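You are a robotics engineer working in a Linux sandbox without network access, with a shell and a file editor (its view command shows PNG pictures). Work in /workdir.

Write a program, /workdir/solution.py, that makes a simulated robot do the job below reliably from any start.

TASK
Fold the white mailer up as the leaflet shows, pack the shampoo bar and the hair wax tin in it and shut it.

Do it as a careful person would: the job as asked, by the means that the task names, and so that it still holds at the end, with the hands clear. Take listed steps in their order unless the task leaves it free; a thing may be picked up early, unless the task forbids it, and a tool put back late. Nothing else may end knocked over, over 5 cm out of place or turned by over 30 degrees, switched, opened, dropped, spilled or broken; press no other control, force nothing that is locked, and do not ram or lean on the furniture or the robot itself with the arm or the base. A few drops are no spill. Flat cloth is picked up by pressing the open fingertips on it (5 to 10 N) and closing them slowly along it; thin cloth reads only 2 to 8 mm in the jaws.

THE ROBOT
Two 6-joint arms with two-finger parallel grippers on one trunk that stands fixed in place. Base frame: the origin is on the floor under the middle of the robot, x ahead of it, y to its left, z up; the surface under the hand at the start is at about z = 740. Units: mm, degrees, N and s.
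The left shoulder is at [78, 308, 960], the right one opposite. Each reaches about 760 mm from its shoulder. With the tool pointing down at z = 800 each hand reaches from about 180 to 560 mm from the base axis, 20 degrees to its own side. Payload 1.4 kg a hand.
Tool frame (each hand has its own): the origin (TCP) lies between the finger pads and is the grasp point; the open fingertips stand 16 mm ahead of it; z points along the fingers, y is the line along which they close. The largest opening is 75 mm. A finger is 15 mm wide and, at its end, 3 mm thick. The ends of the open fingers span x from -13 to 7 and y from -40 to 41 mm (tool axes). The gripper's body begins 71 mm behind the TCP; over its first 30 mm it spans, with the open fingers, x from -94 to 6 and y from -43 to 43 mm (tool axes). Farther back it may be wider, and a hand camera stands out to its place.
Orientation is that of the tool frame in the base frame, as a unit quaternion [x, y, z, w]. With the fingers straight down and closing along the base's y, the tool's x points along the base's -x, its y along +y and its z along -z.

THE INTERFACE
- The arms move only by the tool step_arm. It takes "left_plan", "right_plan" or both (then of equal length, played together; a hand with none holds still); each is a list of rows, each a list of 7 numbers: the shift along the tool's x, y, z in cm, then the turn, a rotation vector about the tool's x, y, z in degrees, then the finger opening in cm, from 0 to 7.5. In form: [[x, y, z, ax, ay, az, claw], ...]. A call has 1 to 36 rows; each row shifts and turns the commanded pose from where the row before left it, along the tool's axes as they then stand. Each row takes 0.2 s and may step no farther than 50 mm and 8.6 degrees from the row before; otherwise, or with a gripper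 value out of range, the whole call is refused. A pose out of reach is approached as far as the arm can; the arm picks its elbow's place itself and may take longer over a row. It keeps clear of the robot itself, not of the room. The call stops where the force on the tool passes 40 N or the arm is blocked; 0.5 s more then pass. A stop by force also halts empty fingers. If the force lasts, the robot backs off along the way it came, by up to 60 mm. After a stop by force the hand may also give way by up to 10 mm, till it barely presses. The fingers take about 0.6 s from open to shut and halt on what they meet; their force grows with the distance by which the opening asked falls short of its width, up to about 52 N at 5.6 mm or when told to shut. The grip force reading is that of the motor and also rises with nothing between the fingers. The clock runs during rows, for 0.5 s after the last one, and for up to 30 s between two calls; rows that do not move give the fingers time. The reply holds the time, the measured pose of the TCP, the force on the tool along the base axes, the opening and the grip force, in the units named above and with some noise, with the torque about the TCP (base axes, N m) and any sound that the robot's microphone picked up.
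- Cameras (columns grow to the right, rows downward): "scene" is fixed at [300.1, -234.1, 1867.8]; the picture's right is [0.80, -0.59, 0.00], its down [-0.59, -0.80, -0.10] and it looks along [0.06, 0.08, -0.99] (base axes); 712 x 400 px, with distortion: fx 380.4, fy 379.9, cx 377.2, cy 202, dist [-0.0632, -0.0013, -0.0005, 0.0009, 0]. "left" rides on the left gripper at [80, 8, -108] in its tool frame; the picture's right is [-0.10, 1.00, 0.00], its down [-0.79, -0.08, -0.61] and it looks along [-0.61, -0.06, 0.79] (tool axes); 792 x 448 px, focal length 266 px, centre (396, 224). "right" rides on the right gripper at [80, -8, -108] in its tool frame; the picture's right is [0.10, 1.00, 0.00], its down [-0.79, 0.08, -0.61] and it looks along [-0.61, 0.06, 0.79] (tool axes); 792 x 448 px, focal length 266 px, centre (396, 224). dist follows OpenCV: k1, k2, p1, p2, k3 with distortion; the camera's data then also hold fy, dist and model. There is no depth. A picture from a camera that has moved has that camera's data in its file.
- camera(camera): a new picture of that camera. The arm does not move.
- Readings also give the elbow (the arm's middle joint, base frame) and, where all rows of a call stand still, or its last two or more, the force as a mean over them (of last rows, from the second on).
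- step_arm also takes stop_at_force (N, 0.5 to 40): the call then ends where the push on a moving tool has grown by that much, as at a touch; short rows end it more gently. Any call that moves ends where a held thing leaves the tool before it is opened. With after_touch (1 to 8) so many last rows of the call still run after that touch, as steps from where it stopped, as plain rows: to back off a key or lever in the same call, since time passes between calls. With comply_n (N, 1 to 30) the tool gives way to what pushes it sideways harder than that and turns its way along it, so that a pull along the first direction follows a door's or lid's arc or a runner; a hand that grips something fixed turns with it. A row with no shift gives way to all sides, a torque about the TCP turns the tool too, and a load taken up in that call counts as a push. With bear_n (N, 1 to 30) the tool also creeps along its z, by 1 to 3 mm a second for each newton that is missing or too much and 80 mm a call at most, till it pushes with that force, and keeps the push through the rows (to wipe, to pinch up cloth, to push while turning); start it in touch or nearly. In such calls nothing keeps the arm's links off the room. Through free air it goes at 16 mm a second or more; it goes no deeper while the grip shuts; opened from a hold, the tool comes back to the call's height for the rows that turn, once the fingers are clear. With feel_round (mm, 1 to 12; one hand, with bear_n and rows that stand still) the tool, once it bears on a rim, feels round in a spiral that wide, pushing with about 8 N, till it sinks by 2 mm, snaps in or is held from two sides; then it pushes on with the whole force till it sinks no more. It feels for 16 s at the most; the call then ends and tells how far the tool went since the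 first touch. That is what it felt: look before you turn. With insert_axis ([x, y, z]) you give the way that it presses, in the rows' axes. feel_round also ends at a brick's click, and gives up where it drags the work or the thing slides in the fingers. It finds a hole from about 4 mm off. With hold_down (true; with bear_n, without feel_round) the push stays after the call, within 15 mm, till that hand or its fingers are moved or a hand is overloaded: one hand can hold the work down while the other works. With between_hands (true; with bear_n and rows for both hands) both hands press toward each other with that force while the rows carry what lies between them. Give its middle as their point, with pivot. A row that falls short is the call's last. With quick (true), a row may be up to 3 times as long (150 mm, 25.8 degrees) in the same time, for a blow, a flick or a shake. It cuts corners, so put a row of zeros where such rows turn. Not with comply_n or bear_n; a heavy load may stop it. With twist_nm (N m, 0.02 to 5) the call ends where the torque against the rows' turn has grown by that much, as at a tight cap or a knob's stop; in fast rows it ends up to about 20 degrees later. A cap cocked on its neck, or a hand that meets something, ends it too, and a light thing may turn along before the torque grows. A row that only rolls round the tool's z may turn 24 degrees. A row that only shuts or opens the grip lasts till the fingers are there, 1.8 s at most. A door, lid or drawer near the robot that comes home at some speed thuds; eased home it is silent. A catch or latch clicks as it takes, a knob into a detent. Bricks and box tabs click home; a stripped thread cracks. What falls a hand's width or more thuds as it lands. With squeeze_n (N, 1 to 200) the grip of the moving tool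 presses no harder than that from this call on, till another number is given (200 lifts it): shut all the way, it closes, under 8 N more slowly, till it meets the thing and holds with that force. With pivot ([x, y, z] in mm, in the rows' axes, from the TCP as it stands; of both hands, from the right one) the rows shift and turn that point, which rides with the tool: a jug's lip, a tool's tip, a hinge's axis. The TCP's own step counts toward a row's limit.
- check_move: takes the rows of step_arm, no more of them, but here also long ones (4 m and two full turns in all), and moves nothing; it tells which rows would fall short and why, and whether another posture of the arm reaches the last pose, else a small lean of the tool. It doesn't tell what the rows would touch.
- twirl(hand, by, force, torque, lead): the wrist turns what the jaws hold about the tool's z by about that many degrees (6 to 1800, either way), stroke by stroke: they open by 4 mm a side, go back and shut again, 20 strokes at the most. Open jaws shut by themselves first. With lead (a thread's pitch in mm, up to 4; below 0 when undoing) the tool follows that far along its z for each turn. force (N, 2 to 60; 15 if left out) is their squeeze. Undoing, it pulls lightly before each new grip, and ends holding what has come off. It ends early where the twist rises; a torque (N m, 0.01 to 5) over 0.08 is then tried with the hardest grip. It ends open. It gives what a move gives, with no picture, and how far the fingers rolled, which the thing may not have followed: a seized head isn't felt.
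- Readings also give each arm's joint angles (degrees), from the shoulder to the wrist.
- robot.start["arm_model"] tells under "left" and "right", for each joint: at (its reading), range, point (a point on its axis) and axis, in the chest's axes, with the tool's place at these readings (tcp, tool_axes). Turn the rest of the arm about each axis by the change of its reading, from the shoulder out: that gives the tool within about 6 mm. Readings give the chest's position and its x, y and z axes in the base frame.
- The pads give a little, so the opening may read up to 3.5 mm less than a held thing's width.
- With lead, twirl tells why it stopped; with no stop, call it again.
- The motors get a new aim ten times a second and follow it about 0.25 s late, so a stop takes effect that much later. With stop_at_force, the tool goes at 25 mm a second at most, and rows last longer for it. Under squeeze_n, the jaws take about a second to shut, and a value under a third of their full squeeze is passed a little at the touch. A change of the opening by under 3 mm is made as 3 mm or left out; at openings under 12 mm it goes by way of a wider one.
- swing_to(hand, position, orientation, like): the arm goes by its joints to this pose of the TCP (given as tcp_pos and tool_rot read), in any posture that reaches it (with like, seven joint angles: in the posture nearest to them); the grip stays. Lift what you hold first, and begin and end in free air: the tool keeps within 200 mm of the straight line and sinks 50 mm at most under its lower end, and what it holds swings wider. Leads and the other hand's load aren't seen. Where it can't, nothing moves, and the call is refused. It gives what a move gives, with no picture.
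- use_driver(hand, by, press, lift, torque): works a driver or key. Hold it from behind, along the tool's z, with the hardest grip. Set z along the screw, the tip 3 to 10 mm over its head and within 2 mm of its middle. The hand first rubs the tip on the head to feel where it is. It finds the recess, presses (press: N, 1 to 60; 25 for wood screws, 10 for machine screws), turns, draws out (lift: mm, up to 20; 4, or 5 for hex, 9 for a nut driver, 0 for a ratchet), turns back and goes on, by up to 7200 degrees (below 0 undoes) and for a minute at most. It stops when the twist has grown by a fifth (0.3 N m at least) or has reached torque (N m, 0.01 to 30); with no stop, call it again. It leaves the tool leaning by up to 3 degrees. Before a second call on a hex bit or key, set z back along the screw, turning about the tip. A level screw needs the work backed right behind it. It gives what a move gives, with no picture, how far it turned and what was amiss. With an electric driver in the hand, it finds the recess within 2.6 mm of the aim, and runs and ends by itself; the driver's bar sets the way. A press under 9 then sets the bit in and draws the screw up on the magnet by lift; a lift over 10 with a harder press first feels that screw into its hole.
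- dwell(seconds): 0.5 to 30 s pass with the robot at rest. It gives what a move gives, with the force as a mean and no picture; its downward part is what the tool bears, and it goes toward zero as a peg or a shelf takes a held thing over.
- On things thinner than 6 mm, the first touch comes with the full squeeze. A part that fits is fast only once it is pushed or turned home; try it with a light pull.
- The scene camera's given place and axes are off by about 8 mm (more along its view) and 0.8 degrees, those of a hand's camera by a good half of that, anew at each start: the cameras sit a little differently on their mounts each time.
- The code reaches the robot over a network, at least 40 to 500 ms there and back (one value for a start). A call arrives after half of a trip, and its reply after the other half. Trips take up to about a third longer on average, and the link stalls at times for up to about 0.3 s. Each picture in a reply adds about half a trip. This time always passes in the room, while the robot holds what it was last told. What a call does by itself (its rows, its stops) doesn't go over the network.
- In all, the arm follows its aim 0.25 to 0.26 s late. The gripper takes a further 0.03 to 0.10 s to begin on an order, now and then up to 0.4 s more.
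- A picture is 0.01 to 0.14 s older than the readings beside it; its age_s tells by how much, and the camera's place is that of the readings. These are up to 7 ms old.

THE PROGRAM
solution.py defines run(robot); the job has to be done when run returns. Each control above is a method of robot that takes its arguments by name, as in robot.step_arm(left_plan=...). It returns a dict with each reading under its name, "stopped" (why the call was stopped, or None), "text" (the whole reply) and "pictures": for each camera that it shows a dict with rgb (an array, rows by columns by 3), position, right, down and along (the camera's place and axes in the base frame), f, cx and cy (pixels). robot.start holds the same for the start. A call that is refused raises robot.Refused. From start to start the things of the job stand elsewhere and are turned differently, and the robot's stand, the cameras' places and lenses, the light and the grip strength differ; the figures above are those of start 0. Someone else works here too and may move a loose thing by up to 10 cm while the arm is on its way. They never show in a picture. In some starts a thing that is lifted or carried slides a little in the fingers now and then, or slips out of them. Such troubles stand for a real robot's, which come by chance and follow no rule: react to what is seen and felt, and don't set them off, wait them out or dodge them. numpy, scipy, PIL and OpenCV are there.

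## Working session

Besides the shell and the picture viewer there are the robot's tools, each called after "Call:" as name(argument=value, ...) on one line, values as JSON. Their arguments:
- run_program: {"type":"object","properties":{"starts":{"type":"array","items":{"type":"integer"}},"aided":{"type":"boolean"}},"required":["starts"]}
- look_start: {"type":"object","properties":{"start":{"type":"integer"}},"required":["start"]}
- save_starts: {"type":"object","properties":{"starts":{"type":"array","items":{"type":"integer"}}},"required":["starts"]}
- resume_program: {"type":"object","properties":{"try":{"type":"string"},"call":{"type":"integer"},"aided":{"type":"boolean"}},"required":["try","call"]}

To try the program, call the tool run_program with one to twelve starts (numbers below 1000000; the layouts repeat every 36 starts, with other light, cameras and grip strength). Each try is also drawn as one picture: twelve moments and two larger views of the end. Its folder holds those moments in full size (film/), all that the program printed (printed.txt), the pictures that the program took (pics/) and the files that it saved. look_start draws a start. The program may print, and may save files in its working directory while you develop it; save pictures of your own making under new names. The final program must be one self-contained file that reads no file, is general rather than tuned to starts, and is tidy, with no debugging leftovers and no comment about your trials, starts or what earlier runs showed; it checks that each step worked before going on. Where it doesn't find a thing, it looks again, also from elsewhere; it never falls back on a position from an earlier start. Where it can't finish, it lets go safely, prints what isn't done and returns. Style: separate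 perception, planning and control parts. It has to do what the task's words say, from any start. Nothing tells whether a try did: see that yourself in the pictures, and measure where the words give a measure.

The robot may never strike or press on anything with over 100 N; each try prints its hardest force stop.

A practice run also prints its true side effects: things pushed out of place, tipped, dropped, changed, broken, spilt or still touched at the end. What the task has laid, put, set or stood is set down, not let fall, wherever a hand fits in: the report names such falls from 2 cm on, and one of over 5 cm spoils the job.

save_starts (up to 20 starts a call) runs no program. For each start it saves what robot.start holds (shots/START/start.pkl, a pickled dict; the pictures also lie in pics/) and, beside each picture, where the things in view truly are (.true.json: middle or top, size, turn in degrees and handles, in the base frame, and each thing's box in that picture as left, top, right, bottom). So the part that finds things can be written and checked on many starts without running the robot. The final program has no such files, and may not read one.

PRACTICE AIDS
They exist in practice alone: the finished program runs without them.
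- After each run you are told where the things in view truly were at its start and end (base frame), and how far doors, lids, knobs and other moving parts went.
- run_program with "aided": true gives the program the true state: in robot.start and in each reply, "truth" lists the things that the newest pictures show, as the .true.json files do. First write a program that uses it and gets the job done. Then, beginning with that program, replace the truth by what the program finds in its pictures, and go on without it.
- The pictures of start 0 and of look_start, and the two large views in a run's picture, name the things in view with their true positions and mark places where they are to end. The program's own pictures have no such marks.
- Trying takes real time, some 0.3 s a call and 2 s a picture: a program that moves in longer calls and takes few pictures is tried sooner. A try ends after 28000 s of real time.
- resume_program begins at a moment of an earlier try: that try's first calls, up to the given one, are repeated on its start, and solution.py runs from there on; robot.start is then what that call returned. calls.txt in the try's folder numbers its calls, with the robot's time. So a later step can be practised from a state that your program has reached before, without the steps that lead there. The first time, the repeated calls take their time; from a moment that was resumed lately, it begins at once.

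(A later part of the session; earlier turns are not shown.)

View /workdir/tmp/a.png

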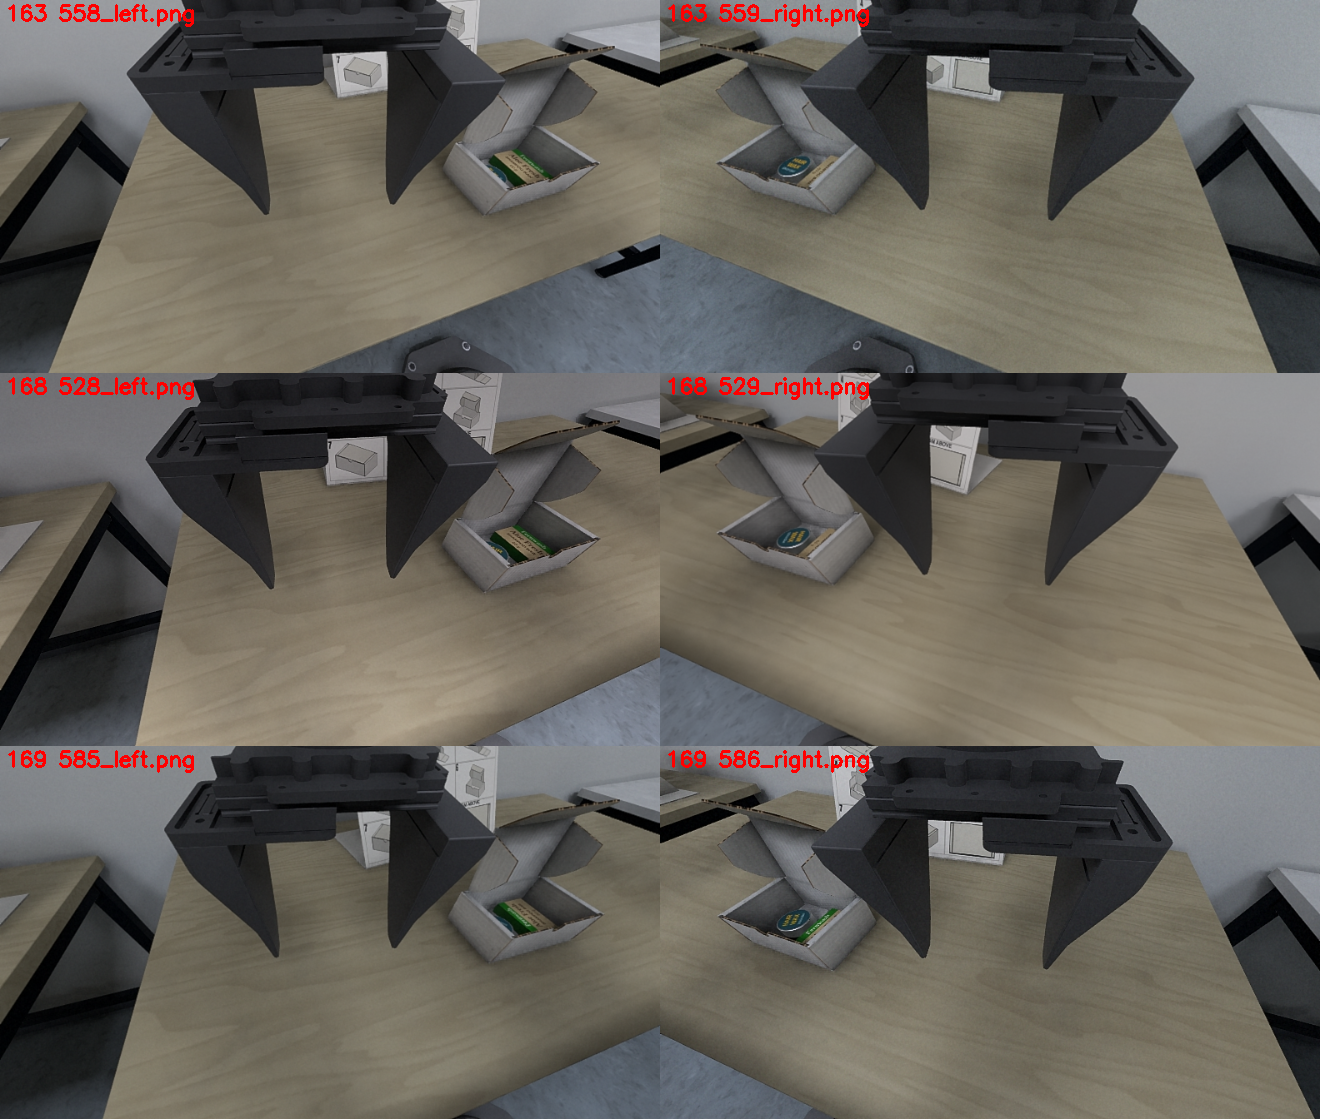

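Call:
run_program(starts=[174,175,176,177,178,179,180,181,182,183,184,185])

```text
start 174: the program ran to its end; ended at 1071 s after 544 calls; force stops 0; side effects: none; picture: runs/091_start174/film.png
truly, at the start (base frame, mm): white mailer middle [441.0, -21.0, 741.0], turned 136.0 degrees; shampoo bar middle [308.0, 391.0, 750.0], turned -159.0 degrees; white mailer inside top [438.0, -24.0, 743.0], turned 136.0 degrees; hair wax tin middle [443.0, -283.0, 749.0], turned 4.0 degrees; white mailer left lid wing middle [395.0, -203.0, 741.0], turned to 0.0 degrees (shut 90.0, open 0.0); white mailer lid middle [327.0, -137.0, 741.0], turned to -0.0 degrees (shut 90.0, open 0.0); white mailer tuck flap middle [274.0, -192.0, 741.0], turned to -0.0 degrees (shut 90.0, open 0.0); white mailer back wall middle [383.0, -80.0, 741.0], turned to -0.0 degrees (shut 90.0, open 0.0); white mailer left back ear middle [458.0, -150.0, 741.0], turned to 0.0 degrees (shut 90.0, open 0.0); white mailer right lid wing middle [260.0, -72.0, 741.0], turned to 0.0 degrees (shut 90.0, open 0.0); white mailer right inner wall middle [311.0, 105.0, 741.0], turned to -0.0 degrees (shut 90.0, open 0.0); white mailer right wall top middle [334.0, 82.0, 741.0], turned to -0.0 degrees (shut 90.0, open 0.0); white mailer right outer wall middle [359.0, 59.0, 741.0], turned to -0.0 degrees (shut 90.0, open 0.0); white mailer right back ear middle [311.0, -7.0, 741.0], turned to 0.0 degrees (shut 90.0, open 0.0); white mailer right front ear middle [423.0, 108.0, 741.0], turned to -0.0 degrees (shut 90.0, open 0.0); white mailer left outer wall middle [522.0, -100.0, 741.0], turned to -0.0 degrees (shut 90.0, open 0.0)
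truly, at the end (base frame, mm): white mailer left wall top middle [412.0, 92.0, 802.0], turned to 93.9 degrees (shut 90.0, open 0.0); white mailer left outer wall middle [412.0, 96.0, 772.0], turned to 89.6 degrees (shut 90.0, open 0.0); white mailer right wall top middle [416.0, -68.0, 802.0], turned to 94.0 degrees (shut 90.0, open 0.0); white mailer left inner wall middle [412.0, 89.0, 772.0], turned to 85.4 degrees (shut 90.0, open 0.0); white mailer left lid wing middle [414.0, 85.0, 778.0], turned to 89.0 degrees (shut 90.0, open 0.0); white mailer right outer wall middle [416.0, -71.0, 772.0], turned to 89.6 degrees (shut 90.0, open 0.0); white mailer right inner wall middle [416.0, -64.0, 772.0], turned to 85.3 degrees (shut 90.0, open 0.0); white mailer right lid wing middle [417.0, -60.0, 778.0], turned to 89.1 degrees (shut 90.0, open 0.0); white mailer lid middle [414.0, 12.0, 800.0], turned to 91.5 degrees (shut 90.0, open 0.0); white mailer front wall middle [362.0, 11.0, 772.0], turned to 89.3 degrees (shut 90.0, open 0.0); white mailer back wall middle [465.0, 14.0, 772.0], turned to 91.1 degrees (shut 90.0, open 0.0)
truly, parts that move: white mailer left lid wing turns from 90 (shut) to 0 (open) degrees: 0 at the start, -1 to 149.5 on the way, 89 at the end; white mailer lid turns from 90 (shut) to 0 (open) degrees: -0 at the start, -21.1 to 91.5 on the way, 91.5 at the end; white mailer tuck flap turns from 90 (shut) to 0 (open) degrees: -0 at the start, -1.4 to 107.8 on the way, 88.1 at the end; white mailer back wall turns from 90 (shut) to 0 (open) degrees: -0 at the start, -0 to 144.5 on the way, 91.1 at the end; white mailer left back ear turns from 90 (shut) to 0 (open) degrees: 0 at the start, -22.4 to 160.4 on the way, 89.4 at the end; white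 mailer right lid wing turns from 90 (shut) to 0 (open) degrees: 0 at the start, 0 to 150.5 on the way, 89.1 at the end; white mailer right inner wall turns from 90 (shut) to 0 (open) degrees: -0 at the start, -0 to 109.3 on the way, 85.3 at the end; white mailer right wall top turns from 90 (shut) to 0 (open) degrees: -0 at the start, -0 to 98.9 on the way, 94 at the end
The mailer is folded, packed and shut.

start 175: the program ran to its end; ended at 989 s after 573 calls; force stops 0; side effects: none; picture: runs/091_start175/film.png
truly, at the start (base frame, mm): white mailer middle [338.0, 152.0, 741.0], turned -131.0 degrees; shampoo bar middle [404.0, 411.0, 750.0], turned 132.0 degrees; white mailer inside top [341.0, 149.0, 743.0], turned -131.0 degrees; hair wax tin middle [399.0, -132.0, 749.0], turned 10.0 degrees; white mailer right wall top middle [242.0, 40.0, 741.0], turned to -0.0 degrees (shut 90.0, open 0.0); white mailer right inner wall middle [220.0, 15.0, 741.0], turned to -0.0 degrees (shut 90.0, open 0.0); white mailer right back ear middle [332.0, 21.0, 741.0], turned to 0.0 degrees (shut 90.0, open 0.0); white mailer right outer wall middle [264.0, 65.0, 741.0], turned to -0.0 degrees (shut 90.0, open 0.0); white mailer left front ear middle [344.0, 282.0, 741.0], turned to -0.0 degrees (shut 90.0, open 0.0); white mailer right lid wing middle [400.0, -26.0, 741.0], turned to 0.0 degrees (shut 90.0, open 0.0); white mailer left inner wall middle [456.0, 289.0, 741.0], turned to -0.0 degrees (shut 90.0, open 0.0); white mailer left wall top middle [434.0, 264.0, 741.0], turned to -0.0 degrees (shut 90.0, open 0.0); white mailer right front ear middle [210.0, 126.0, 741.0], turned to -0.0 degrees (shut 90.0, open 0.0); white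 mailer left outer wall middle [412.0, 238.0, 741.0], turned to -0.0 degrees (shut 90.0, open 0.0); white mailer back wall middle [400.0, 98.0, 741.0], turned to -0.0 degrees (shut 90.0, open 0.0); white mailer front wall middle [276.0, 205.0, 741.0], turned to 0.0 degrees (shut 90.0, open 0.0)
truly, at the end (base frame, mm): white mailer left wall top middle [414.0, 86.0, 802.0], turned to 93.8 degrees (shut 90.0, open 0.0); white mailer right wall top middle [416.0, -74.0, 802.0], turned to 93.4 degrees (shut 90.0, open 0.0); white mailer left outer wall middle [414.0, 90.0, 772.0], turned to 89.6 degrees (shut 90.0, open 0.0); white mailer left inner wall middle [414.0, 83.0, 772.0], turned to 85.5 degrees (shut 90.0, open 0.0); white mailer left lid wing middle [416.0, 79.0, 778.0], turned to 89.0 degrees (shut 90.0, open 0.0); white mailer right outer wall middle [416.0, -77.0, 772.0], turned to 89.6 degrees (shut 90.0, open 0.0); white mailer right inner wall middle [416.0, -70.0, 772.0], turned to 85.9 degrees (shut 90.0, open 0.0); white mailer right lid wing middle [418.0, -66.0, 778.0], turned to 90.0 degrees (shut 90.0, open 0.0); white mailer lid middle [416.0, 6.0, 800.0], turned to 91.5 degrees (shut 90.0, open 0.0); white mailer front wall middle [363.0, 5.0, 772.0], turned to 89.3 degrees (shut 90.0, open 0.0); white mailer back wall middle [466.0, 7.0, 772.0], turned to 91.1 degrees (shut 90.0, open 0.0)
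truly, parts that move: white mailer right wall top turns from 90 (shut) to 0 (open) degrees: -0 at the start, -0 to 98.5 on the way, 93.4 at the end; white mailer right inner wall turns from 90 (shut) to 0 (open) degrees: -0 at the start, -0 to 109 on the way, 85.9 at the end; white mailer right back ear turns from 90 (shut) to 0 (open) degrees: 0 at the start, -19.1 to 170.2 on the way, 90.1 at the end; white mailer right outer wall turns from 90 (shut) to 0 (open) degrees: -0 at the start, -0 to 90.5 on the way, 89.6 at the end; white mailer left front ear turns from 90 (shut) to 0 (open) degrees: -0 at the start, -17.6 to 165.9 on the way, 89.5 at the end; white mailer right lid wing turns from 90 (shut) to 0 (open) degrees: 0 at the start, -0.8 to 152.3 on the way, 90 at the end; white mailer left inner wall turns from 90 (shut) to 0 (open) degrees: -0 at the start, -0 to 109.6 on the way, 85.5 at the end; white mailer left wall top turns from 90 (shut) to 0 (open) degrees: -0 at the start, -0 to 95.3 on the way, 93.8 at the end
The mailer is folded, packed and shut.

start 176: the program ran to its end; ended at 1012 s after 554 calls; force stops 0; side effects: none; picture: runs/091_start176/film.png
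truly, at the start (base frame, mm): white mailer middle [401.0, 131.0, 741.0], turned -74.0 degrees; shampoo bar middle [530.0, 534.0, 750.0], turned -167.0 degrees; white mailer inside top [405.0, 132.0, 743.0], turned -74.0 degrees; hair wax tin middle [529.0, -151.0, 749.0], turned 48.0 degrees; white mailer left inner wall middle [352.0, 305.0, 741.0], turned to -0.0 degrees (shut 90.0, open 0.0); white mailer left wall top middle [361.0, 274.0, 741.0], turned to -0.0 degrees (shut 90.0, open 0.0); white mailer left front ear middle [296.0, 208.0, 741.0], turned to -0.0 degrees (shut 90.0, open 0.0); white mailer left outer wall middle [370.0, 241.0, 741.0], turned to -0.0 degrees (shut 90.0, open 0.0); white mailer left back ear middle [451.0, 252.0, 741.0], turned to 0.0 degrees (shut 90.0, open 0.0); white mailer right inner wall middle [450.0, -43.0, 741.0], turned to -0.0 degrees (shut 90.0, open 0.0)
truly, at the end (base frame, mm): white mailer left wall top middle [411.0, 77.0, 803.0], turned to 82.5 degrees (shut 90.0, open 0.0); white mailer right wall top middle [412.0, -83.0, 802.0], turned to 93.9 degrees (shut 90.0, open 0.0); white mailer left outer wall middle [411.0, 80.0, 772.0], turned to 89.6 degrees (shut 90.0, open 0.0); white mailer right outer wall middle [412.0, -87.0, 772.0], turned to 89.6 degrees (shut 90.0, open 0.0); white mailer left inner wall middle [411.0, 73.0, 774.0], turned to 96.8 degrees (shut 90.0, open 0.0); white mailer left lid wing middle [413.0, 69.0, 778.0], turned to 89.0 degrees (shut 90.0, open 0.0); white mailer right inner wall middle [412.0, -80.0, 772.0], turned to 85.4 degrees (shut 90.0, open 0.0); white mailer right lid wing middle [414.0, -76.0, 778.0], turned to 89.0 degrees (shut 90.0, open 0.0); white mailer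 lid middle [412.0, -3.0, 800.0], turned to 91.5 degrees (shut 90.0, open 0.0); white mailer front wall middle [360.0, -3.0, 772.0], turned to 89.3 degrees (shut 90.0, open 0.0); white mailer tuck flap middle [363.0, -3.0, 771.0], turned to 88.1 degrees (shut 90.0, open 0.0); white mailer back wall middle [463.0, -3.0, 772.0], turned to 91.1 degrees (shut 90.0, open 0.0)
truly, parts that move: white mailer left inner wall turns from 90 (shut) to 0 (open) degrees: -0 at the start, -0 to 115.8 on the way, 96.8 at the end; white mailer left wall top turns from 90 (shut) to 0 (open) degrees: -0 at the start, -0 to 91.5 on the way, 82.5 at the end; white mailer left front ear turns from 90 (shut) to 0 (open) degrees: -0 at the start, -6.9 to 163.7 on the way, 89.5 at the end; white mailer left outer wall turns from 90 (shut) to 0 (open) degrees: -0 at the start, -0 to 90.5 on the way, 89.6 at the end; white mailer left back ear turns from 90 (shut) to 0 (open) degrees: 0 at the start, -13 to 168.3 on the way, 89.6 at the end; white mailer right inner wall turns from 90 (shut) to 0 (open) degrees: -0 at the start, -0 to 109.9 on the way, 85.4 at the end; white mailer left lid wing turns from 90 (shut) to 0 (open) degrees: 0 at the start, 0 to 149.6 on the way, 89 at the end; white mailer front wall turns from 90 (shut) to 0 (open) degrees: 0 at the start, 0 to 138.2 on the way, 89.3 at the end
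The mailer is folded, packed and shut.

start 177: the program ran to its end; ended at 1175 s after 567 calls; force stops 0; side effects: none; picture: runs/091_start177/film.png
truly, at the start (base frame, mm): white mailer middle [375.0, 95.0, 741.0], turned 150.0 degrees; shampoo bar middle [346.0, 289.0, 750.0], turned 132.0 degrees; white mailer inside top [373.0, 91.0, 743.0], turned 150.0 degrees; hair wax tin middle [345.0, -296.0, 749.0], turned 8.0 degrees; white mailer left lid wing middle [374.0, -93.0, 741.0], turned to 0.0 degrees (shut 90.0, open 0.0); white mailer lid middle [293.0, -45.0, 741.0], turned to -0.0 degrees (shut 90.0, open 0.0); white mailer tuck flap middle [254.0, -112.0, 741.0], turned to -0.0 degrees (shut 90.0, open 0.0); white mailer back wall middle [333.0, 24.0, 741.0], turned to -0.0 degrees (shut 90.0, open 0.0); white mailer left back ear middle [423.0, -27.0, 741.0], turned to 0.0 degrees (shut 90.0, open 0.0); white mailer right lid wing middle [211.0, 2.0, 741.0], turned to 0.0 degrees (shut 90.0, open 0.0); white mailer right outer wall middle [277.0, 152.0, 741.0], turned to -0.0 degrees (shut 90.0, open 0.0); white mailer right wall top middle [247.0, 170.0, 741.0], turned to -0.0 degrees (shut 90.0, open 0.0); white mailer right front ear middle [327.0, 216.0, 741.0], turned to -0.0 degrees (shut 90.0, open 0.0); white mailer right inner wall middle [219.0, 186.0, 741.0], turned to -0.0 degrees (shut 90.0, open 0.0); white mailer right back ear middle [246.0, 77.0, 741.0], turned to 0.0 degrees (shut 90.0, open 0.0); white mailer left outer wall middle [473.0, 37.0, 741.0], turned to -0.0 degrees (shut 90.0, open 0.0)
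truly, at the end (base frame, mm): white mailer left wall top middle [416.0, 82.0, 802.0], turned to 94.1 degrees (shut 90.0, open 0.0); white mailer right wall top middle [421.0, -78.0, 802.0], turned to 94.1 degrees (shut 90.0, open 0.0); white mailer left outer wall middle [416.0, 85.0, 772.0], turned to 89.6 degrees (shut 90.0, open 0.0); white mailer right outer wall middle [421.0, -82.0, 772.0], turned to 89.6 degrees (shut 90.0, open 0.0); white mailer left inner wall middle [416.0, 78.0, 772.0], turned to 85.2 degrees (shut 90.0, open 0.0); white mailer left lid wing middle [417.0, 74.0, 778.0], turned to 89.0 degrees (shut 90.0, open 0.0); white mailer right inner wall middle [421.0, -74.0, 772.0], turned to 85.2 degrees (shut 90.0, open 0.0); white mailer right lid wing middle [422.0, -70.0, 778.0], turned to 89.0 degrees (shut 90.0, open 0.0); white mailer lid middle [419.0, 2.0, 800.0], turned to 91.5 degrees (shut 90.0, open 0.0); white mailer front wall middle [367.0, 0.0, 772.0], turned to 89.3 degrees (shut 90.0, open 0.0); white mailer back wall middle [469.0, 4.0, 772.0], turned to 91.1 degrees (shut 90.0, open 0.0)
truly, parts that move: white mailer left lid wing turns from 90 (shut) to 0 (open) degrees: 0 at the start, -1.6 to 145.9 on the way, 89 at the end; white mailer lid turns from 90 (shut) to 0 (open) degrees: -0 at the start, -20.7 to 91.5 on the way, 91.5 at the end; white mailer tuck flap turns from 90 (shut) to 0 (open) degrees: -0 at the start, -1.2 to 106.1 on the way, 88.1 at the end; white mailer back wall turns from 90 (shut) to 0 (open) degrees: -0 at the start, -0 to 143.8 on the way, 91.1 at the end; white mailer left back ear turns from 90 (shut) to 0 (open) degrees: 0 at the start, -20.3 to 168.9 on the way, 89.5 at the end; white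 mailer right lid wing turns from 90 (shut) to 0 (open) degrees: 0 at the start, 0 to 146.4 on the way, 89 at the end; white mailer right outer wall turns from 90 (shut) to 0 (open) degrees: -0 at the start, -0 to 90.4 on the way, 89.6 at the end; white mailer right wall top turns from 90 (shut) to 0 (open) degrees: -0 at the start, -0 to 98.7 on the way, 94.1 at the end
The mailer is folded, packed and shut.

start 178: the program ran to its end; ended at 1149 s after 583 calls; force stops 1, the hardest at 40 N; side effects: none; picture: runs/091_start178/film.png
truly, at the start (base frame, mm): white mailer middle [372.0, -113.0, 741.0], turned -85.0 degrees; shampoo bar middle [443.0, 149.0, 750.0], turned 130.0 degrees; white mailer inside top [376.0, -113.0, 743.0], turned -85.0 degrees; hair wax tin middle [492.0, -302.0, 749.0], turned 14.0 degrees; white mailer right front ear middle [300.0, -222.0, 741.0], turned to -0.0 degrees (shut 90.0, open 0.0); white mailer right outer wall middle [382.0, -227.0, 741.0], turned to -0.0 degrees (shut 90.0, open 0.0); white mailer right wall top middle [384.0, -260.0, 741.0], turned to -0.0 degrees (shut 90.0, open 0.0); white mailer right inner wall middle [387.0, -293.0, 741.0], turned to -0.0 degrees (shut 90.0, open 0.0); white mailer front wall middle [291.0, -120.0, 741.0], turned to 0.0 degrees (shut 90.0, open 0.0); white mailer right back ear middle [461.0, -209.0, 741.0], turned to 0.0 degrees (shut 90.0, open 0.0); white mailer back wall middle [454.0, -106.0, 741.0], turned to -0.0 degrees (shut 90.0, open 0.0); white mailer left front ear middle [284.0, -17.0, 741.0], turned to -0.0 degrees (shut 90.0, open 0.0); white mailer right lid wing middle [542.0, -194.0, 741.0], turned to 0.0 degrees (shut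 90.0, open 0.0); white mailer left outer wall middle [363.0, 1.0, 741.0], turned to -0.0 degrees (shut 90.0, open 0.0); white mailer lid middle [534.0, -100.0, 741.0], turned to -0.0 degrees (shut 90.0, open 0.0); white mailer left back ear middle [444.0, -4.0, 741.0], turned to 0.0 degrees (shut 90.0, open 0.0)
truly, at the end (base frame, mm): white mailer left wall top middle [410.0, 74.0, 802.0], turned to 93.9 degrees (shut 90.0, open 0.0); white mailer right wall top middle [412.0, -87.0, 802.0], turned to 94.0 degrees (shut 90.0, open 0.0); white mailer left outer wall middle [410.0, 77.0, 772.0], turned to 89.6 degrees (shut 90.0, open 0.0); white mailer right outer wall middle [412.0, -90.0, 772.0], turned to 89.6 degrees (shut 90.0, open 0.0); white mailer left inner wall middle [410.0, 70.0, 772.0], turned to 85.4 degrees (shut 90.0, open 0.0); white mailer left lid wing middle [411.0, 66.0, 778.0], turned to 89.0 degrees (shut 90.0, open 0.0); white mailer right inner wall middle [412.0, -83.0, 772.0], turned to 85.3 degrees (shut 90.0, open 0.0); white mailer right lid wing middle [413.0, -79.0, 778.0], turned to 89.0 degrees (shut 90.0, open 0.0); white mailer lid middle [411.0, -6.0, 800.0], turned to 91.5 degrees (shut 90.0, open 0.0); white mailer front wall middle [359.0, -7.0, 772.0], turned to 89.3 degrees (shut 90.0, open 0.0); white mailer back wall middle [462.0, -6.0, 772.0], turned to 91.1 degrees (shut 90.0, open 0.0)
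truly, parts that move: white mailer right front ear turns from 90 (shut) to 0 (open) degrees: -0 at the start, -18.8 to 170.1 on the way, 89.6 at the end; white mailer right outer wall turns from 90 (shut) to 0 (open) degrees: -0 at the start, -0 to 90.5 on the way, 89.6 at the end; white mailer right wall top turns from 90 (shut) to 0 (open) degrees: -0 at the start, -0 to 98.8 on the way, 94 at the end; white mailer right inner wall turns from 90 (shut) to 0 (open) degrees: -0 at the start, -0 to 108.7 on the way, 85.3 at the end; white mailer front wall turns from 90 (shut) to 0 (open) degrees: 0 at the start, 0 to 143.1 on the way, 89.3 at the end; white mailer right back ear turns from 90 (shut) to 0 (open) degrees: 0 at the start, -19 to 171 on the way, 90.7 at the end; white mailer back wall turns from 90 (shut) to 0 (open) degrees: -0 at the start, -0 to 143.2 on the way, 91.1 at the end; white mailer left front ear turns from 90 (shut) to 0 (open) degrees: -0 at the start, -18.8 to 167.9 on the way, 89.5 at the end
The mailer is folded, packed and shut.

start 179: the program ran to its end; ended at 983 s after 534 calls; force stops 0; side effects: none; picture: runs/091_start179/film.png
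truly, at the start (base frame, mm): white mailer middle [317.0, -71.0, 741.0], turned -89.0 degrees; shampoo bar middle [358.0, 288.0, 750.0], turned 164.0 degrees; white mailer inside top [321.0, -71.0, 743.0], turned -89.0 degrees; hair wax tin middle [292.0, -452.0, 749.0], turned 54.0 degrees; white mailer left wall top middle [313.0, 77.0, 741.0], turned to -0.0 degrees (shut 90.0, open 0.0); white mailer right wall top middle [321.0, -219.0, 741.0], turned to -0.0 degrees (shut 90.0, open 0.0); white mailer left outer wall middle [314.0, 43.0, 741.0], turned to -0.0 degrees (shut 90.0, open 0.0); white mailer right outer wall middle [320.0, -185.0, 741.0], turned to -0.0 degrees (shut 90.0, open 0.0); white mailer left inner wall middle [312.0, 110.0, 741.0], turned to -0.0 degrees (shut 90.0, open 0.0); white mailer right inner wall middle [322.0, -252.0, 741.0], turned to -0.0 degrees (shut 90.0, open 0.0); white mailer right back ear middle [400.0, -171.0, 741.0], turned to 0.0 degrees (shut 90.0, open 0.0); white mailer left back ear middle [395.0, 34.0, 741.0], turned to 0.0 degrees (shut 90.0, open 0.0); white mailer left front ear middle [234.0, 30.0, 741.0], turned to -0.0 degrees (shut 90.0, open 0.0); white mailer right front ear middle [239.0, -175.0, 741.0], turned to -0.0 degrees (shut 90.0, open 0.0); white mailer back wall middle [399.0, -69.0, 741.0], turned to -0.0 degrees (shut 90.0, open 0.0); white mailer right lid wing middle [482.0, -161.0, 741.0], turned to 0.0 degrees (shut 90.0, open 0.0)
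truly, at the end (base frame, mm): white mailer left wall top middle [408.0, 89.0, 802.0], turned to 93.9 degrees (shut 90.0, open 0.0); white mailer right wall top middle [411.0, -71.0, 802.0], turned to 94.0 degrees (shut 90.0, open 0.0); white mailer left outer wall middle [408.0, 93.0, 772.0], turned to 89.6 degrees (shut 90.0, open 0.0); white mailer right outer wall middle [411.0, -74.0, 772.0], turned to 89.6 degrees (shut 90.0, open 0.0); white mailer left inner wall middle [408.0, 85.0, 772.0], turned to 85.4 degrees (shut 90.0, open 0.0); white mailer left lid wing middle [410.0, 82.0, 778.0], turned to 89.0 degrees (shut 90.0, open 0.0); white mailer right inner wall middle [411.0, -67.0, 772.0], turned to 85.3 degrees (shut 90.0, open 0.0); white mailer right lid wing middle [412.0, -63.0, 778.0], turned to 90.5 degrees (shut 90.0, open 0.0); white mailer lid middle [410.0, 9.0, 800.0], turned to 91.5 degrees (shut 90.0, open 0.0); white mailer front wall middle [358.0, 8.0, 772.0], turned to 89.3 degrees (shut 90.0, open 0.0); white mailer back wall middle [460.0, 10.0, 772.0], turned to 91.1 degrees (shut 90.0, open 0.0); leaflet middle [710.0, -101.0, 873.0], turned -94.0 degrees
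truly, parts that move: white mailer left wall top turns from 90 (shut) to 0 (open) degrees: -0 at the start, -0 to 98.1 on the way, 93.9 at the end; white mailer right wall top turns from 90 (shut) to 0 (open) degrees: -0 at the start, -0 to 98.8 on the way, 94 at the end; white mailer left outer wall turns from 90 (shut) to 0 (open) degrees: -0 at the start, -0 to 90.5 on the way, 89.6 at the end; white mailer right outer wall turns from 90 (shut) to 0 (open) degrees: -0 at the start, -0 to 90.4 on the way, 89.6 at the end; white mailer left inner wall turns from 90 (shut) to 0 (open) degrees: -0 at the start, -0 to 110 on the way, 85.4 at the end; white mailer right inner wall turns from 90 (shut) to 0 (open) degrees: -0 at the start, -0 to 109.4 on the way, 85.3 at the end; white mailer right back ear turns from 90 (shut) to 0 (open) degrees: 0 at the start, -23.2 to 168.3 on the way, 90.3 at the end; white mailer left back ear turns from 90 (shut) to 0 (open) degrees: 0 at the start, -23.2 to 162.1 on the way, 89.4 at the end
The mailer is folded, packed and shut.

start 180: the program ran to its end; ended at 1072 s after 580 calls; force stops 2, the hardest at 40 N; side effects: none; picture: runs/091_start180/film.png
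truly, at the start (base frame, mm): white mailer middle [480.0, -58.0, 741.0], turned 180.0 degrees; shampoo bar middle [527.0, 154.0, 750.0], turned -16.0 degrees; white mailer inside top [480.0, -62.0, 743.0], turned 180.0 degrees; hair wax tin middle [380.0, -459.0, 749.0], turned 34.0 degrees; white mailer tuck flap middle [479.0, -297.0, 741.0], turned to -0.0 degrees (shut 90.0, open 0.0); white mailer right lid wing middle [385.0, -220.0, 741.0], turned to 0.0 degrees (shut 90.0, open 0.0)
truly, at the end (base frame, mm): white mailer left wall top middle [414.0, 91.0, 802.0], turned to 93.4 degrees (shut 90.0, open 0.0); white mailer left outer wall middle [414.0, 94.0, 772.0], turned to 89.6 degrees (shut 90.0, open 0.0); white mailer right wall top middle [397.0, -69.0, 802.0], turned to 93.9 degrees (shut 90.0, open 0.0); white mailer left inner wall middle [413.0, 87.0, 772.0], turned to 85.9 degrees (shut 90.0, open 0.0); white mailer left lid wing middle [414.0, 83.0, 778.0], turned to 89.0 degrees (shut 90.0, open 0.0); white mailer right outer wall middle [397.0, -72.0, 772.0], turned to 89.6 degrees (shut 90.0, open 0.0); white mailer right inner wall middle [397.0, -65.0, 772.0], turned to 85.4 degrees (shut 90.0, open 0.0); white mailer right lid wing middle [399.0, -61.0, 778.0], turned to 89.0 degrees (shut 90.0, open 0.0); white mailer lid middle [406.0, 11.0, 800.0], turned to 91.5 degrees (shut 90.0, open 0.0); white mailer front wall middle [354.0, 16.0, 772.0], turned to 89.3 degrees (shut 90.0, open 0.0); white mailer tuck flap middle [357.0, 16.0, 771.0], turned to 88.1 degrees (shut 90.0, open 0.0); white mailer back wall middle [456.0, 6.0, 772.0], turned to 91.1 degrees (shut 90.0, open 0.0)
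truly, parts that move: white mailer tuck flap turns from 90 (shut) to 0 (open) degrees: -0 at the start, -1.2 to 109.6 on the way, 88.1 at the end; white mailer right lid wing turns from 90 (shut) to 0 (open) degrees: 0 at the start, -0.1 to 147.5 on the way, 89 at the end; white mailer lid turns from 90 (shut) to 0 (open) degrees: -0 at the start, -22.7 to 91.5 on the way, 91.5 at the end; white mailer right back ear turns from 90 (shut) to 0 (open) degrees: 0 at the start, -22.3 to 165.3 on the way, 89.6 at the end; white mailer back wall turns from 90 (shut) to 0 (open) degrees: -0 at the start, -0.1 to 144.4 on the way, 91.1 at the end; white mailer left lid wing turns from 90 (shut) to 0 (open) degrees: 0 at the start, -1.6 to 146.2 on the way, 89 at the end; white mailer right wall top turns from 90 (shut) to 0 (open) degrees: -0 at the start, -0 to 99 on the way, 93.9 at the end; white mailer right inner wall turns from 90 (shut) to 0 (open) degrees: -0 at the start, -0 to 114.1 on the way, 85.4 at the end
Trouble when trying to fold the right wall: stopped in row 15 (left hand): the force on the tool passed its limit at 40 N (the readings are from after the stop); the commanded pose is now the measured one.
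The mailer is folded, packed and shut.

start 181: the program ran to its end; ended at 986 s after 564 calls; force stops 0; side effects: none; picture: runs/091_start181/film.png
truly, at the start (base frame, mm): white mailer middle [438.0, -46.0, 741.0], turned -85.0 degrees; shampoo bar middle [620.0, 158.0, 750.0], turned 40.0 degrees; white mailer inside top [442.0, -45.0, 743.0], turned -85.0 degrees; hair wax tin middle [585.0, -242.0, 749.0], turned 14.0 degrees; white mailer right inner wall middle [455.0, -226.0, 741.0], turned to -0.0 degrees (shut 90.0, open 0.0); white mailer right front ear middle [368.0, -155.0, 741.0], turned to -0.0 degrees (shut 90.0, open 0.0); white mailer right wall top middle [452.0, -193.0, 741.0], turned to -0.0 degrees (shut 90.0, open 0.0); white mailer left inner wall middle [422.0, 134.0, 741.0], turned to -0.0 degrees (shut 90.0, open 0.0); white mailer right outer wall middle [449.0, -159.0, 741.0], turned to -0.0 degrees (shut 90.0, open 0.0)
truly, at the end (base frame, mm): white mailer right wall top middle [413.0, -83.0, 802.0], turned to 94.1 degrees (shut 90.0, open 0.0); white mailer left wall top middle [414.0, 78.0, 802.0], turned to 93.9 degrees (shut 90.0, open 0.0); white mailer right outer wall middle [413.0, -86.0, 772.0], turned to 89.6 degrees (shut 90.0, open 0.0); white mailer left outer wall middle [414.0, 81.0, 772.0], turned to 89.6 degrees (shut 90.0, open 0.0); white mailer right inner wall middle [413.0, -79.0, 772.0], turned to 85.2 degrees (shut 90.0, open 0.0); white mailer right lid wing middle [415.0, -75.0, 778.0], turned to 89.0 degrees (shut 90.0, open 0.0); white mailer left inner wall middle [414.0, 74.0, 772.0], turned to 85.4 degrees (shut 90.0, open 0.0); white mailer left lid wing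 middle [415.0, 70.0, 778.0], turned to 89.0 degrees (shut 90.0, open 0.0); white mailer lid middle [414.0, -3.0, 800.0], turned to 91.5 degrees (shut 90.0, open 0.0); white mailer front wall middle [362.0, -2.0, 772.0], turned to 89.3 degrees (shut 90.0, open 0.0); white mailer back wall middle [465.0, -3.0, 772.0], turned to 91.1 degrees (shut 90.0, open 0.0)
truly, parts that move: white mailer right inner wall turns from 90 (shut) to 0 (open) degrees: -0 at the start, -0 to 112 on the way, 85.2 at the end; white mailer right front ear turns from 90 (shut) to 0 (open) degrees: -0 at the start, -8.8 to 166.9 on the way, 89.4 at the end; white mailer right wall top turns from 90 (shut) to 0 (open) degrees: -0 at the start, -0 to 98.9 on the way, 94.1 at the end; white mailer left inner wall turns from 90 (shut) to 0 (open) degrees: -0 at the start, -0 to 109.1 on the way, 85.4 at the end; white mailer right outer wall turns from 90 (shut) to 0 (open) degrees: -0 at the start, -0 to 90.4 on the way, 89.6 at the end; white mailer left wall top turns from 90 (shut) to 0 (open) degrees: -0 at the start, -0 to 97.1 on the way, 93.9 at the end; white mailer right back ear turns from 90 (shut) to 0 (open) degrees: 0 at the start, -22.7 to 164.6 on the way, 90 at the end; white mailer front wall turns from 90 (shut) to 0 (open) degrees: 0 at the start, 0 to 139.1 on the way, 89.3 at the end
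The mailer is folded, packed and shut.

start 182: the program ran to its end; ended at 968 s after 563 calls; force stops 0; side effects: none; picture: runs/091_start182/film.png
truly, at the start (base frame, mm): white mailer middle [476.0, 48.0, 741.0], turned -56.0 degrees; shampoo bar middle [521.0, 404.0, 750.0], turned 46.0 degrees; white mailer inside top [480.0, 51.0, 743.0], turned -56.0 degrees; hair wax tin middle [539.0, -269.0, 749.0], turned -123.0 degrees; white mailer left inner wall middle [374.0, 198.0, 741.0], turned to -0.0 degrees (shut 90.0, open 0.0); white mailer left wall top middle [393.0, 171.0, 741.0], turned to -0.0 degrees (shut 90.0, open 0.0); white mailer left outer wall middle [412.0, 143.0, 741.0], turned to -0.0 degrees (shut 90.0, open 0.0); white mailer front wall middle [409.0, 2.0, 741.0], turned to 0.0 degrees (shut 90.0, open 0.0); white mailer left front ear middle [352.0, 88.0, 741.0], turned to -0.0 degrees (shut 90.0, open 0.0); white mailer right front ear middle [467.0, -82.0, 741.0], turned to -0.0 degrees (shut 90.0, open 0.0); white mailer left back ear middle [485.0, 178.0, 741.0], turned to 0.0 degrees (shut 90.0, open 0.0); white mailer left lid wing middle [557.0, 218.0, 741.0], turned to 0.0 degrees (shut 90.0, open 0.0); white mailer right outer wall middle [540.0, -46.0, 741.0], turned to -0.0 degrees (shut 90.0, open 0.0); white mailer back wall middle [544.0, 95.0, 741.0], turned to -0.0 degrees (shut 90.0, open 0.0); white mailer right wall top middle [560.0, -74.0, 741.0], turned to -0.0 degrees (shut 90.0, open 0.0); white mailer right inner wall middle [578.0, -101.0, 741.0], turned to -0.0 degrees (shut 90.0, open 0.0)
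truly, at the end (base frame, mm): white mailer middle [411.0, -10.0, 741.0], turned -91.0 degrees; white mailer right wall top middle [410.0, -90.0, 802.0], turned to 94.0 degrees (shut 90.0, open 0.0); white mailer left wall top middle [412.0, 70.0, 802.0], turned to 93.9 degrees (shut 90.0, open 0.0); white mailer right outer wall middle [410.0, -93.0, 772.0], turned to 89.6 degrees (shut 90.0, open 0.0); white mailer left outer wall middle [412.0, 74.0, 772.0], turned to 89.6 degrees (shut 90.0, open 0.0); white mailer right inner wall middle [410.0, -86.0, 772.0], turned to 85.3 degrees (shut 90.0, open 0.0); white mailer left inner wall middle [412.0, 67.0, 772.0], turned to 85.4 degrees (shut 90.0, open 0.0); white mailer right lid wing middle [412.0, -81.0, 778.0], turned to 92.3 degrees (shut 90.0, open 0.0); white mailer left lid wing middle [413.0, 63.0, 778.0], turned to 89.0 degrees (shut 90.0, open 0.0); white mailer lid middle [411.0, -10.0, 800.0], turned to 91.5 degrees (shut 90.0, open 0.0); white mailer front wall middle [359.0, -9.0, 772.0], turned to 89.3 degrees (shut 90.0, open 0.0); white mailer tuck flap middle [362.0, -9.0, 771.0], turned to 88.1 degrees (shut 90.0, open 0.0); white mailer back wall middle [462.0, -10.0, 772.0], turned to 91.1 degrees (shut 90.0, open 0.0)
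truly, parts that move: white mailer left inner wall turns from 90 (shut) to 0 (open) degrees: -0 at the start, -0 to 115 on the way, 85.4 at the end; white mailer left wall top turns from 90 (shut) to 0 (open) degrees: -0 at the start, -0 to 95 on the way, 93.9 at the end; white mailer left outer wall turns from 90 (shut) to 0 (open) degrees: -0 at the start, -0 to 90.6 on the way, 89.6 at the end; white mailer front wall turns from 90 (shut) to 0 (open) degrees: 0 at the start, 0 to 140.6 on the way, 89.3 at the end; white mailer left front ear turns from 90 (shut) to 0 (open) degrees: -0 at the start, -11.9 to 165.6 on the way, 89.6 at the end; white mailer right front ear turns from 90 (shut) to 0 (open) degrees: -0 at the start, -11.9 to 167.6 on the way, 89.7 at the end; white mailer left back ear turns from 90 (shut) to 0 (open) degrees: 0 at the start, -19.8 to 163.8 on the way, 89.4 at the end; white mailer left lid wing turns from 90 (shut) to 0 (open) degrees: 0 at the start, 0 to 146.5 on the way, 89 at the end
The mailer is folded, packed and shut.

start 183: the program ran to its end; ended at 978 s after 562 calls; force stops 0; side effects: none; picture: runs/091_start183/film.png
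truly, at the start (base frame, mm): white mailer middle [510.0, 78.0, 741.0], turned 71.0 degrees; shampoo bar middle [416.0, 330.0, 750.0], turned 156.0 degrees; white mailer inside top [506.0, 79.0, 743.0], turned 71.0 degrees; hair wax tin middle [341.0, -192.0, 749.0], turned -88.0 degrees; white mailer left back ear middle [400.0, 6.0, 741.0], turned to 0.0 degrees (shut 90.0, open 0.0); white mailer left inner wall middle [452.0, -94.0, 741.0], turned to -0.0 degrees (shut 90.0, open 0.0); white mailer left lid wing middle [325.0, 40.0, 741.0], turned to 0.0 degrees (shut 90.0, open 0.0); white mailer left wall top middle [462.0, -63.0, 741.0], turned to -0.0 degrees (shut 90.0, open 0.0); white mailer left outer wall middle [473.0, -30.0, 741.0], turned to -0.0 degrees (shut 90.0, open 0.0); white mailer back wall middle [432.0, 104.0, 741.0], turned to -0.0 degrees (shut 90.0, open 0.0); white mailer lid middle [356.0, 130.0, 741.0], turned to -0.0 degrees (shut 90.0, open 0.0); white mailer left front ear middle [553.0, -45.0, 741.0], turned to -0.0 degrees (shut 90.0, open 0.0); white mailer tuck flap middle [283.0, 154.0, 741.0], turned to -0.0 degrees (shut 90.0, open 0.0); white mailer front wall middle [587.0, 51.0, 741.0], turned to 0.0 degrees (shut 90.0, open 0.0); white mailer right lid wing middle [386.0, 219.0, 741.0], turned to 0.0 degrees (shut 90.0, open 0.0); white mailer right back ear middle [466.0, 200.0, 741.0], turned to 0.0 degrees (shut 90.0, open 0.0)
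truly, at the end (base frame, mm): white mailer right wall top middle [421.0, -82.0, 802.0], turned to 94.2 degrees (shut 90.0, open 0.0); white mailer left wall top middle [419.0, 78.0, 802.0], turned to 93.9 degrees (shut 90.0, open 0.0); white mailer right outer wall middle [421.0, -85.0, 772.0], turned to 89.6 degrees (shut 90.0, open 0.0); white mailer right inner wall middle [421.0, -78.0, 772.0], turned to 85.1 degrees (shut 90.0, open 0.0); white mailer right lid wing middle [422.0, -74.0, 778.0], turned to 89.0 degrees (shut 90.0, open 0.0); white mailer left outer wall middle [419.0, 82.0, 772.0], turned to 89.6 degrees (shut 90.0, open 0.0); white mailer left inner wall middle [419.0, 75.0, 772.0], turned to 85.4 degrees (shut 90.0, open 0.0); white mailer left lid wing middle [421.0, 71.0, 778.0], turned to 89.0 degrees (shut 90.0, open 0.0); white mailer lid middle [420.0, -2.0, 800.0], turned to 91.5 degrees (shut 90.0, open 0.0); white mailer front wall middle [368.0, -3.0, 772.0], turned to 89.3 degrees (shut 90.0, open 0.0); white mailer back wall middle [471.0, -1.0, 772.0], turned to 91.1 degrees (shut 90.0, open 0.0)
truly, parts that move: white mailer left back ear turns from 90 (shut) to 0 (open) degrees: 0 at the start, -21.6 to 155.6 on the way, 89.4 at the end; white mailer left inner wall turns from 90 (shut) to 0 (open) degrees: -0 at the start, -0 to 114.1 on the way, 85.4 at the end; white mailer left lid wing turns from 90 (shut) to 0 (open) degrees: 0 at the start, 0 to 147 on the way, 89 at the end; white mailer left wall top turns from 90 (shut) to 0 (open) degrees: -0 at the start, -0.1 to 98.2 on the way, 93.9 at the end; white mailer left outer wall turns from 90 (shut) to 0 (open) degrees: -0 at the start, -0 to 90.5 on the way, 89.6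 at the end; white mailer back wall turns from 90 (shut) to 0 (open) degrees: -0 at the start, -0 to 144.2 on the way, 91.1 at the end; white mailer lid turns from 90 (shut) to 0 (open) degrees: -0 at the start, -22.3 to 91.5 on the way, 91.5 at the end; white mailer left front ear turns from 90 (shut) to 0 (open) degrees: -0 at the start, -8.4 to 162.1 on the way, 89.4 at the end
The mailer is folded, packed and shut.

start 184: the program ran to its end; ended at 1080 s after 576 calls; force stops 0; side effects: none; picture: runs/091_start184/film.png
truly, at the start (base frame, mm): white mailer middle [456.0, 20.0, 741.0], turned -148.0 degrees; shampoo bar middle [330.0, 271.0, 750.0], turned -54.0 degrees; white mailer inside top [458.0, 17.0, 743.0], turned -148.0 degrees; hair wax tin middle [370.0, -248.0, 749.0], turned -161.0 degrees; white mailer right inner wall middle [304.0, -77.0, 741.0], turned to -0.0 degrees (shut 90.0, open 0.0); white mailer right wall top middle [331.0, -59.0, 741.0], turned to -0.0 degrees (shut 90.0, open 0.0); white mailer right outer wall middle [360.0, -41.0, 741.0], turned to -0.0 degrees (shut 90.0, open 0.0); white mailer right front ear middle [326.0, 33.0, 741.0], turned to -0.0 degrees (shut 90.0, open 0.0); white mailer right back ear middle [413.0, -103.0, 741.0], turned to 0.0 degrees (shut 90.0, open 0.0); white mailer front wall middle [412.0, 89.0, 741.0], turned to 0.0 degrees (shut 90.0, open 0.0); white mailer right lid wing middle [464.0, -168.0, 741.0], turned to 0.0 degrees (shut 90.0, open 0.0); white mailer back wall middle [500.0, -49.0, 741.0], turned to -0.0 degrees (shut 90.0, open 0.0); white mailer left front ear middle [499.0, 143.0, 741.0], turned to -0.0 degrees (shut 90.0, open 0.0); white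 mailer lid middle [543.0, -117.0, 741.0], turned to -0.0 degrees (shut 90.0, open 0.0); white mailer left outer wall middle [552.0, 81.0, 741.0], turned to -0.0 degrees (shut 90.0, open 0.0); white mailer left wall top middle [581.0, 100.0, 741.0], turned to -0.0 degrees (shut 90.0, open 0.0)
truly, at the end (base frame, mm): white mailer left wall top middle [406.0, 82.0, 802.0], turned to 93.8 degrees (shut 90.0, open 0.0); white mailer right wall top middle [409.0, -78.0, 802.0], turned to 94.0 degrees (shut 90.0, open 0.0); white mailer left outer wall middle [406.0, 85.0, 772.0], turned to 89.6 degrees (shut 90.0, open 0.0); white mailer left inner wall middle [406.0, 78.0, 772.0], turned to 85.5 degrees (shut 90.0, open 0.0); white mailer right outer wall middle [409.0, -82.0, 772.0], turned to 89.6 degrees (shut 90.0, open 0.0); white mailer left lid wing middle [408.0, 73.0, 778.0], turned to 91.2 degrees (shut 90.0, open 0.0); white mailer right inner wall middle [409.0, -74.0, 772.0], turned to 85.3 degrees (shut 90.0, open 0.0); white mailer right lid wing middle [411.0, -70.0, 778.0], turned to 89.7 degrees (shut 90.0, open 0.0); white mailer lid middle [408.0, 2.0, 800.0], turned to 91.5 degrees (shut 90.0, open 0.0); white mailer front wall middle [356.0, 1.0, 772.0], turned to 89.3 degrees (shut 90.0, open 0.0); white mailer back wall middle [459.0, 3.0, 772.0], turned to 91.1 degrees (shut 90.0, open 0.0)
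truly, parts that move: white mailer right inner wall turns from 90 (shut) to 0 (open) degrees: -0 at the start, -0 to 108.6 on the way, 85.3 at the end; white mailer right wall top turns from 90 (shut) to 0 (open) degrees: -0 at the start, -0 to 98.9 on the way, 94 at the end; white mailer right outer wall turns from 90 (shut) to 0 (open) degrees: -0 at the start, -0 to 90.4 on the way, 89.6 at the end; white mailer right front ear turns from 90 (shut) to 0 (open) degrees: -0 at the start, -11.6 to 163.7 on the way, 89.5 at the end; white mailer right back ear turns from 90 (shut) to 0 (open) degrees: 0 at the start, -21.3 to 167.6 on the way, 90.1 at the end; white mailer front wall turns from 90 (shut) to 0 (open) degrees: 0 at the start, 0 to 140.5 on the way, 89.3 at the end; white mailer right lid wing turns from 90 (shut) to 0 (open) degrees: 0 at the start, -1.2 to 151.5 on the way, 89.7 at the end; white mailer back wall turns from 90 (shut) to 0 (open) degrees: -0 at the start, -0 to 144.1 on the way, 91.1 at the end
The mailer is folded, packed and shut.

start 185: the program ran to its end; ended at 1061 s after 581 calls; force stops 0; side effects: none; picture: runs/091_start185/film.png
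truly, at the start (base frame, mm): white mailer middle [383.0, -21.0, 741.0], turned -159.0 degrees; shampoo bar middle [275.0, 219.0, 750.0], turned 174.0 degrees; white mailer inside top [384.0, -25.0, 743.0], turned -159.0 degrees; hair wax tin middle [477.0, -337.0, 749.0], turned 152.0 degrees; white mailer right lid wing middle [352.0, -206.0, 741.0], turned to 0.0 degrees (shut 90.0, open 0.0); white mailer right back ear middle [315.0, -133.0, 741.0], turned to 0.0 degrees (shut 90.0, open 0.0); white mailer lid middle [440.0, -173.0, 741.0], turned to -0.0 degrees (shut 90.0, open 0.0); white mailer back wall middle [412.0, -98.0, 741.0], turned to -0.0 degrees (shut 90.0, open 0.0); white mailer right front ear middle [258.0, 18.0, 741.0], turned to -0.0 degrees (shut 90.0, open 0.0); white mailer right outer wall middle [276.0, -62.0, 741.0], turned to -0.0 degrees (shut 90.0, open 0.0); white mailer tuck flap middle [467.0, -245.0, 741.0], turned to -0.0 degrees (shut 90.0, open 0.0); white mailer front wall middle [354.0, 55.0, 741.0], turned to 0.0 degrees (shut 90.0, open 0.0); white mailer right wall top middle [244.0, -74.0, 741.0], turned to -0.0 degrees (shut 90.0, open 0.0); white mailer right inner wall middle [213.0, -85.0, 741.0], turned to -0.0 degrees (shut 90.0, open 0.0); white mailer left lid wing middle [528.0, -140.0, 741.0], turned to 0.0 degrees (shut 90.0, open 0.0); white mailer left back ear middle [507.0, -60.0, 741.0], turned to 0.0 degrees (shut 90.0, open 0.0)
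truly, at the end (base frame, mm): white mailer left wall top middle [414.0, 88.0, 802.0], turned to 93.9 degrees (shut 90.0, open 0.0); white mailer left outer wall middle [414.0, 91.0, 772.0], turned to 89.6 degrees (shut 90.0, open 0.0); white mailer right wall top middle [419.0, -73.0, 802.0], turned to 94.1 degrees (shut 90.0, open 0.0); white mailer left inner wall middle [414.0, 84.0, 772.0], turned to 85.4 degrees (shut 90.0, open 0.0); white mailer left lid wing middle [415.0, 80.0, 778.0], turned to 89.0 degrees (shut 90.0, open 0.0); white mailer right outer wall middle [419.0, -76.0, 772.0], turned to 89.6 degrees (shut 90.0, open 0.0); white mailer right inner wall middle [419.0, -69.0, 772.0], turned to 85.2 degrees (shut 90.0, open 0.0); white mailer right lid wing middle [420.0, -65.0, 778.0], turned to 89.0 degrees (shut 90.0, open 0.0); white mailer lid middle [417.0, 8.0, 800.0], turned to 91.5 degrees (shut 90.0, open 0.0); white mailer front wall middle [364.0, 6.0, 772.0], turned to 89.3 degrees (shut 90.0, open 0.0); white mailer back wall middle [467.0, 9.0, 772.0], turned to 91.1 degrees (shut 90.0, open 0.0)
truly, parts that move: white mailer right lid wing turns from 90 (shut) to 0 (open) degrees: 0 at the start, -0.3 to 148.2 on the way, 89 at the end; white mailer right back ear turns from 90 (shut) to 0 (open) degrees: 0 at the start, -18.9 to 168 on the way, 90 at the end; white mailer lid turns from 90 (shut) to 0 (open) degrees: -0 at the start, -22.5 to 91.5 on the way, 91.5 at the end; white mailer back wall turns from 90 (shut) to 0 (open) degrees: -0 at the start, -0 to 143.2 on the way, 91.1 at the end; white mailer right front ear turns from 90 (shut) to 0 (open) degrees: -0 at the start, -14.4 to 166.2 on the way, 89.4 at the end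; white mailer right outer wall turns from 90 (shut) to 0 (open) degrees: -0 at the start, -0 to 90.5 on the way, 89.6 at the end; white mailer tuck flap turns from 90 (shut) to 0 (open) degrees: -0 at the start, -1.4 to 103.5 on the way, 88.1 at the end; white mailer front wall turns from 90 (shut) to 0 (open) degrees: 0 at the start, 0 to 141.8 on the way, 89.3 at the end
The mailer is folded, packed and shut.
```

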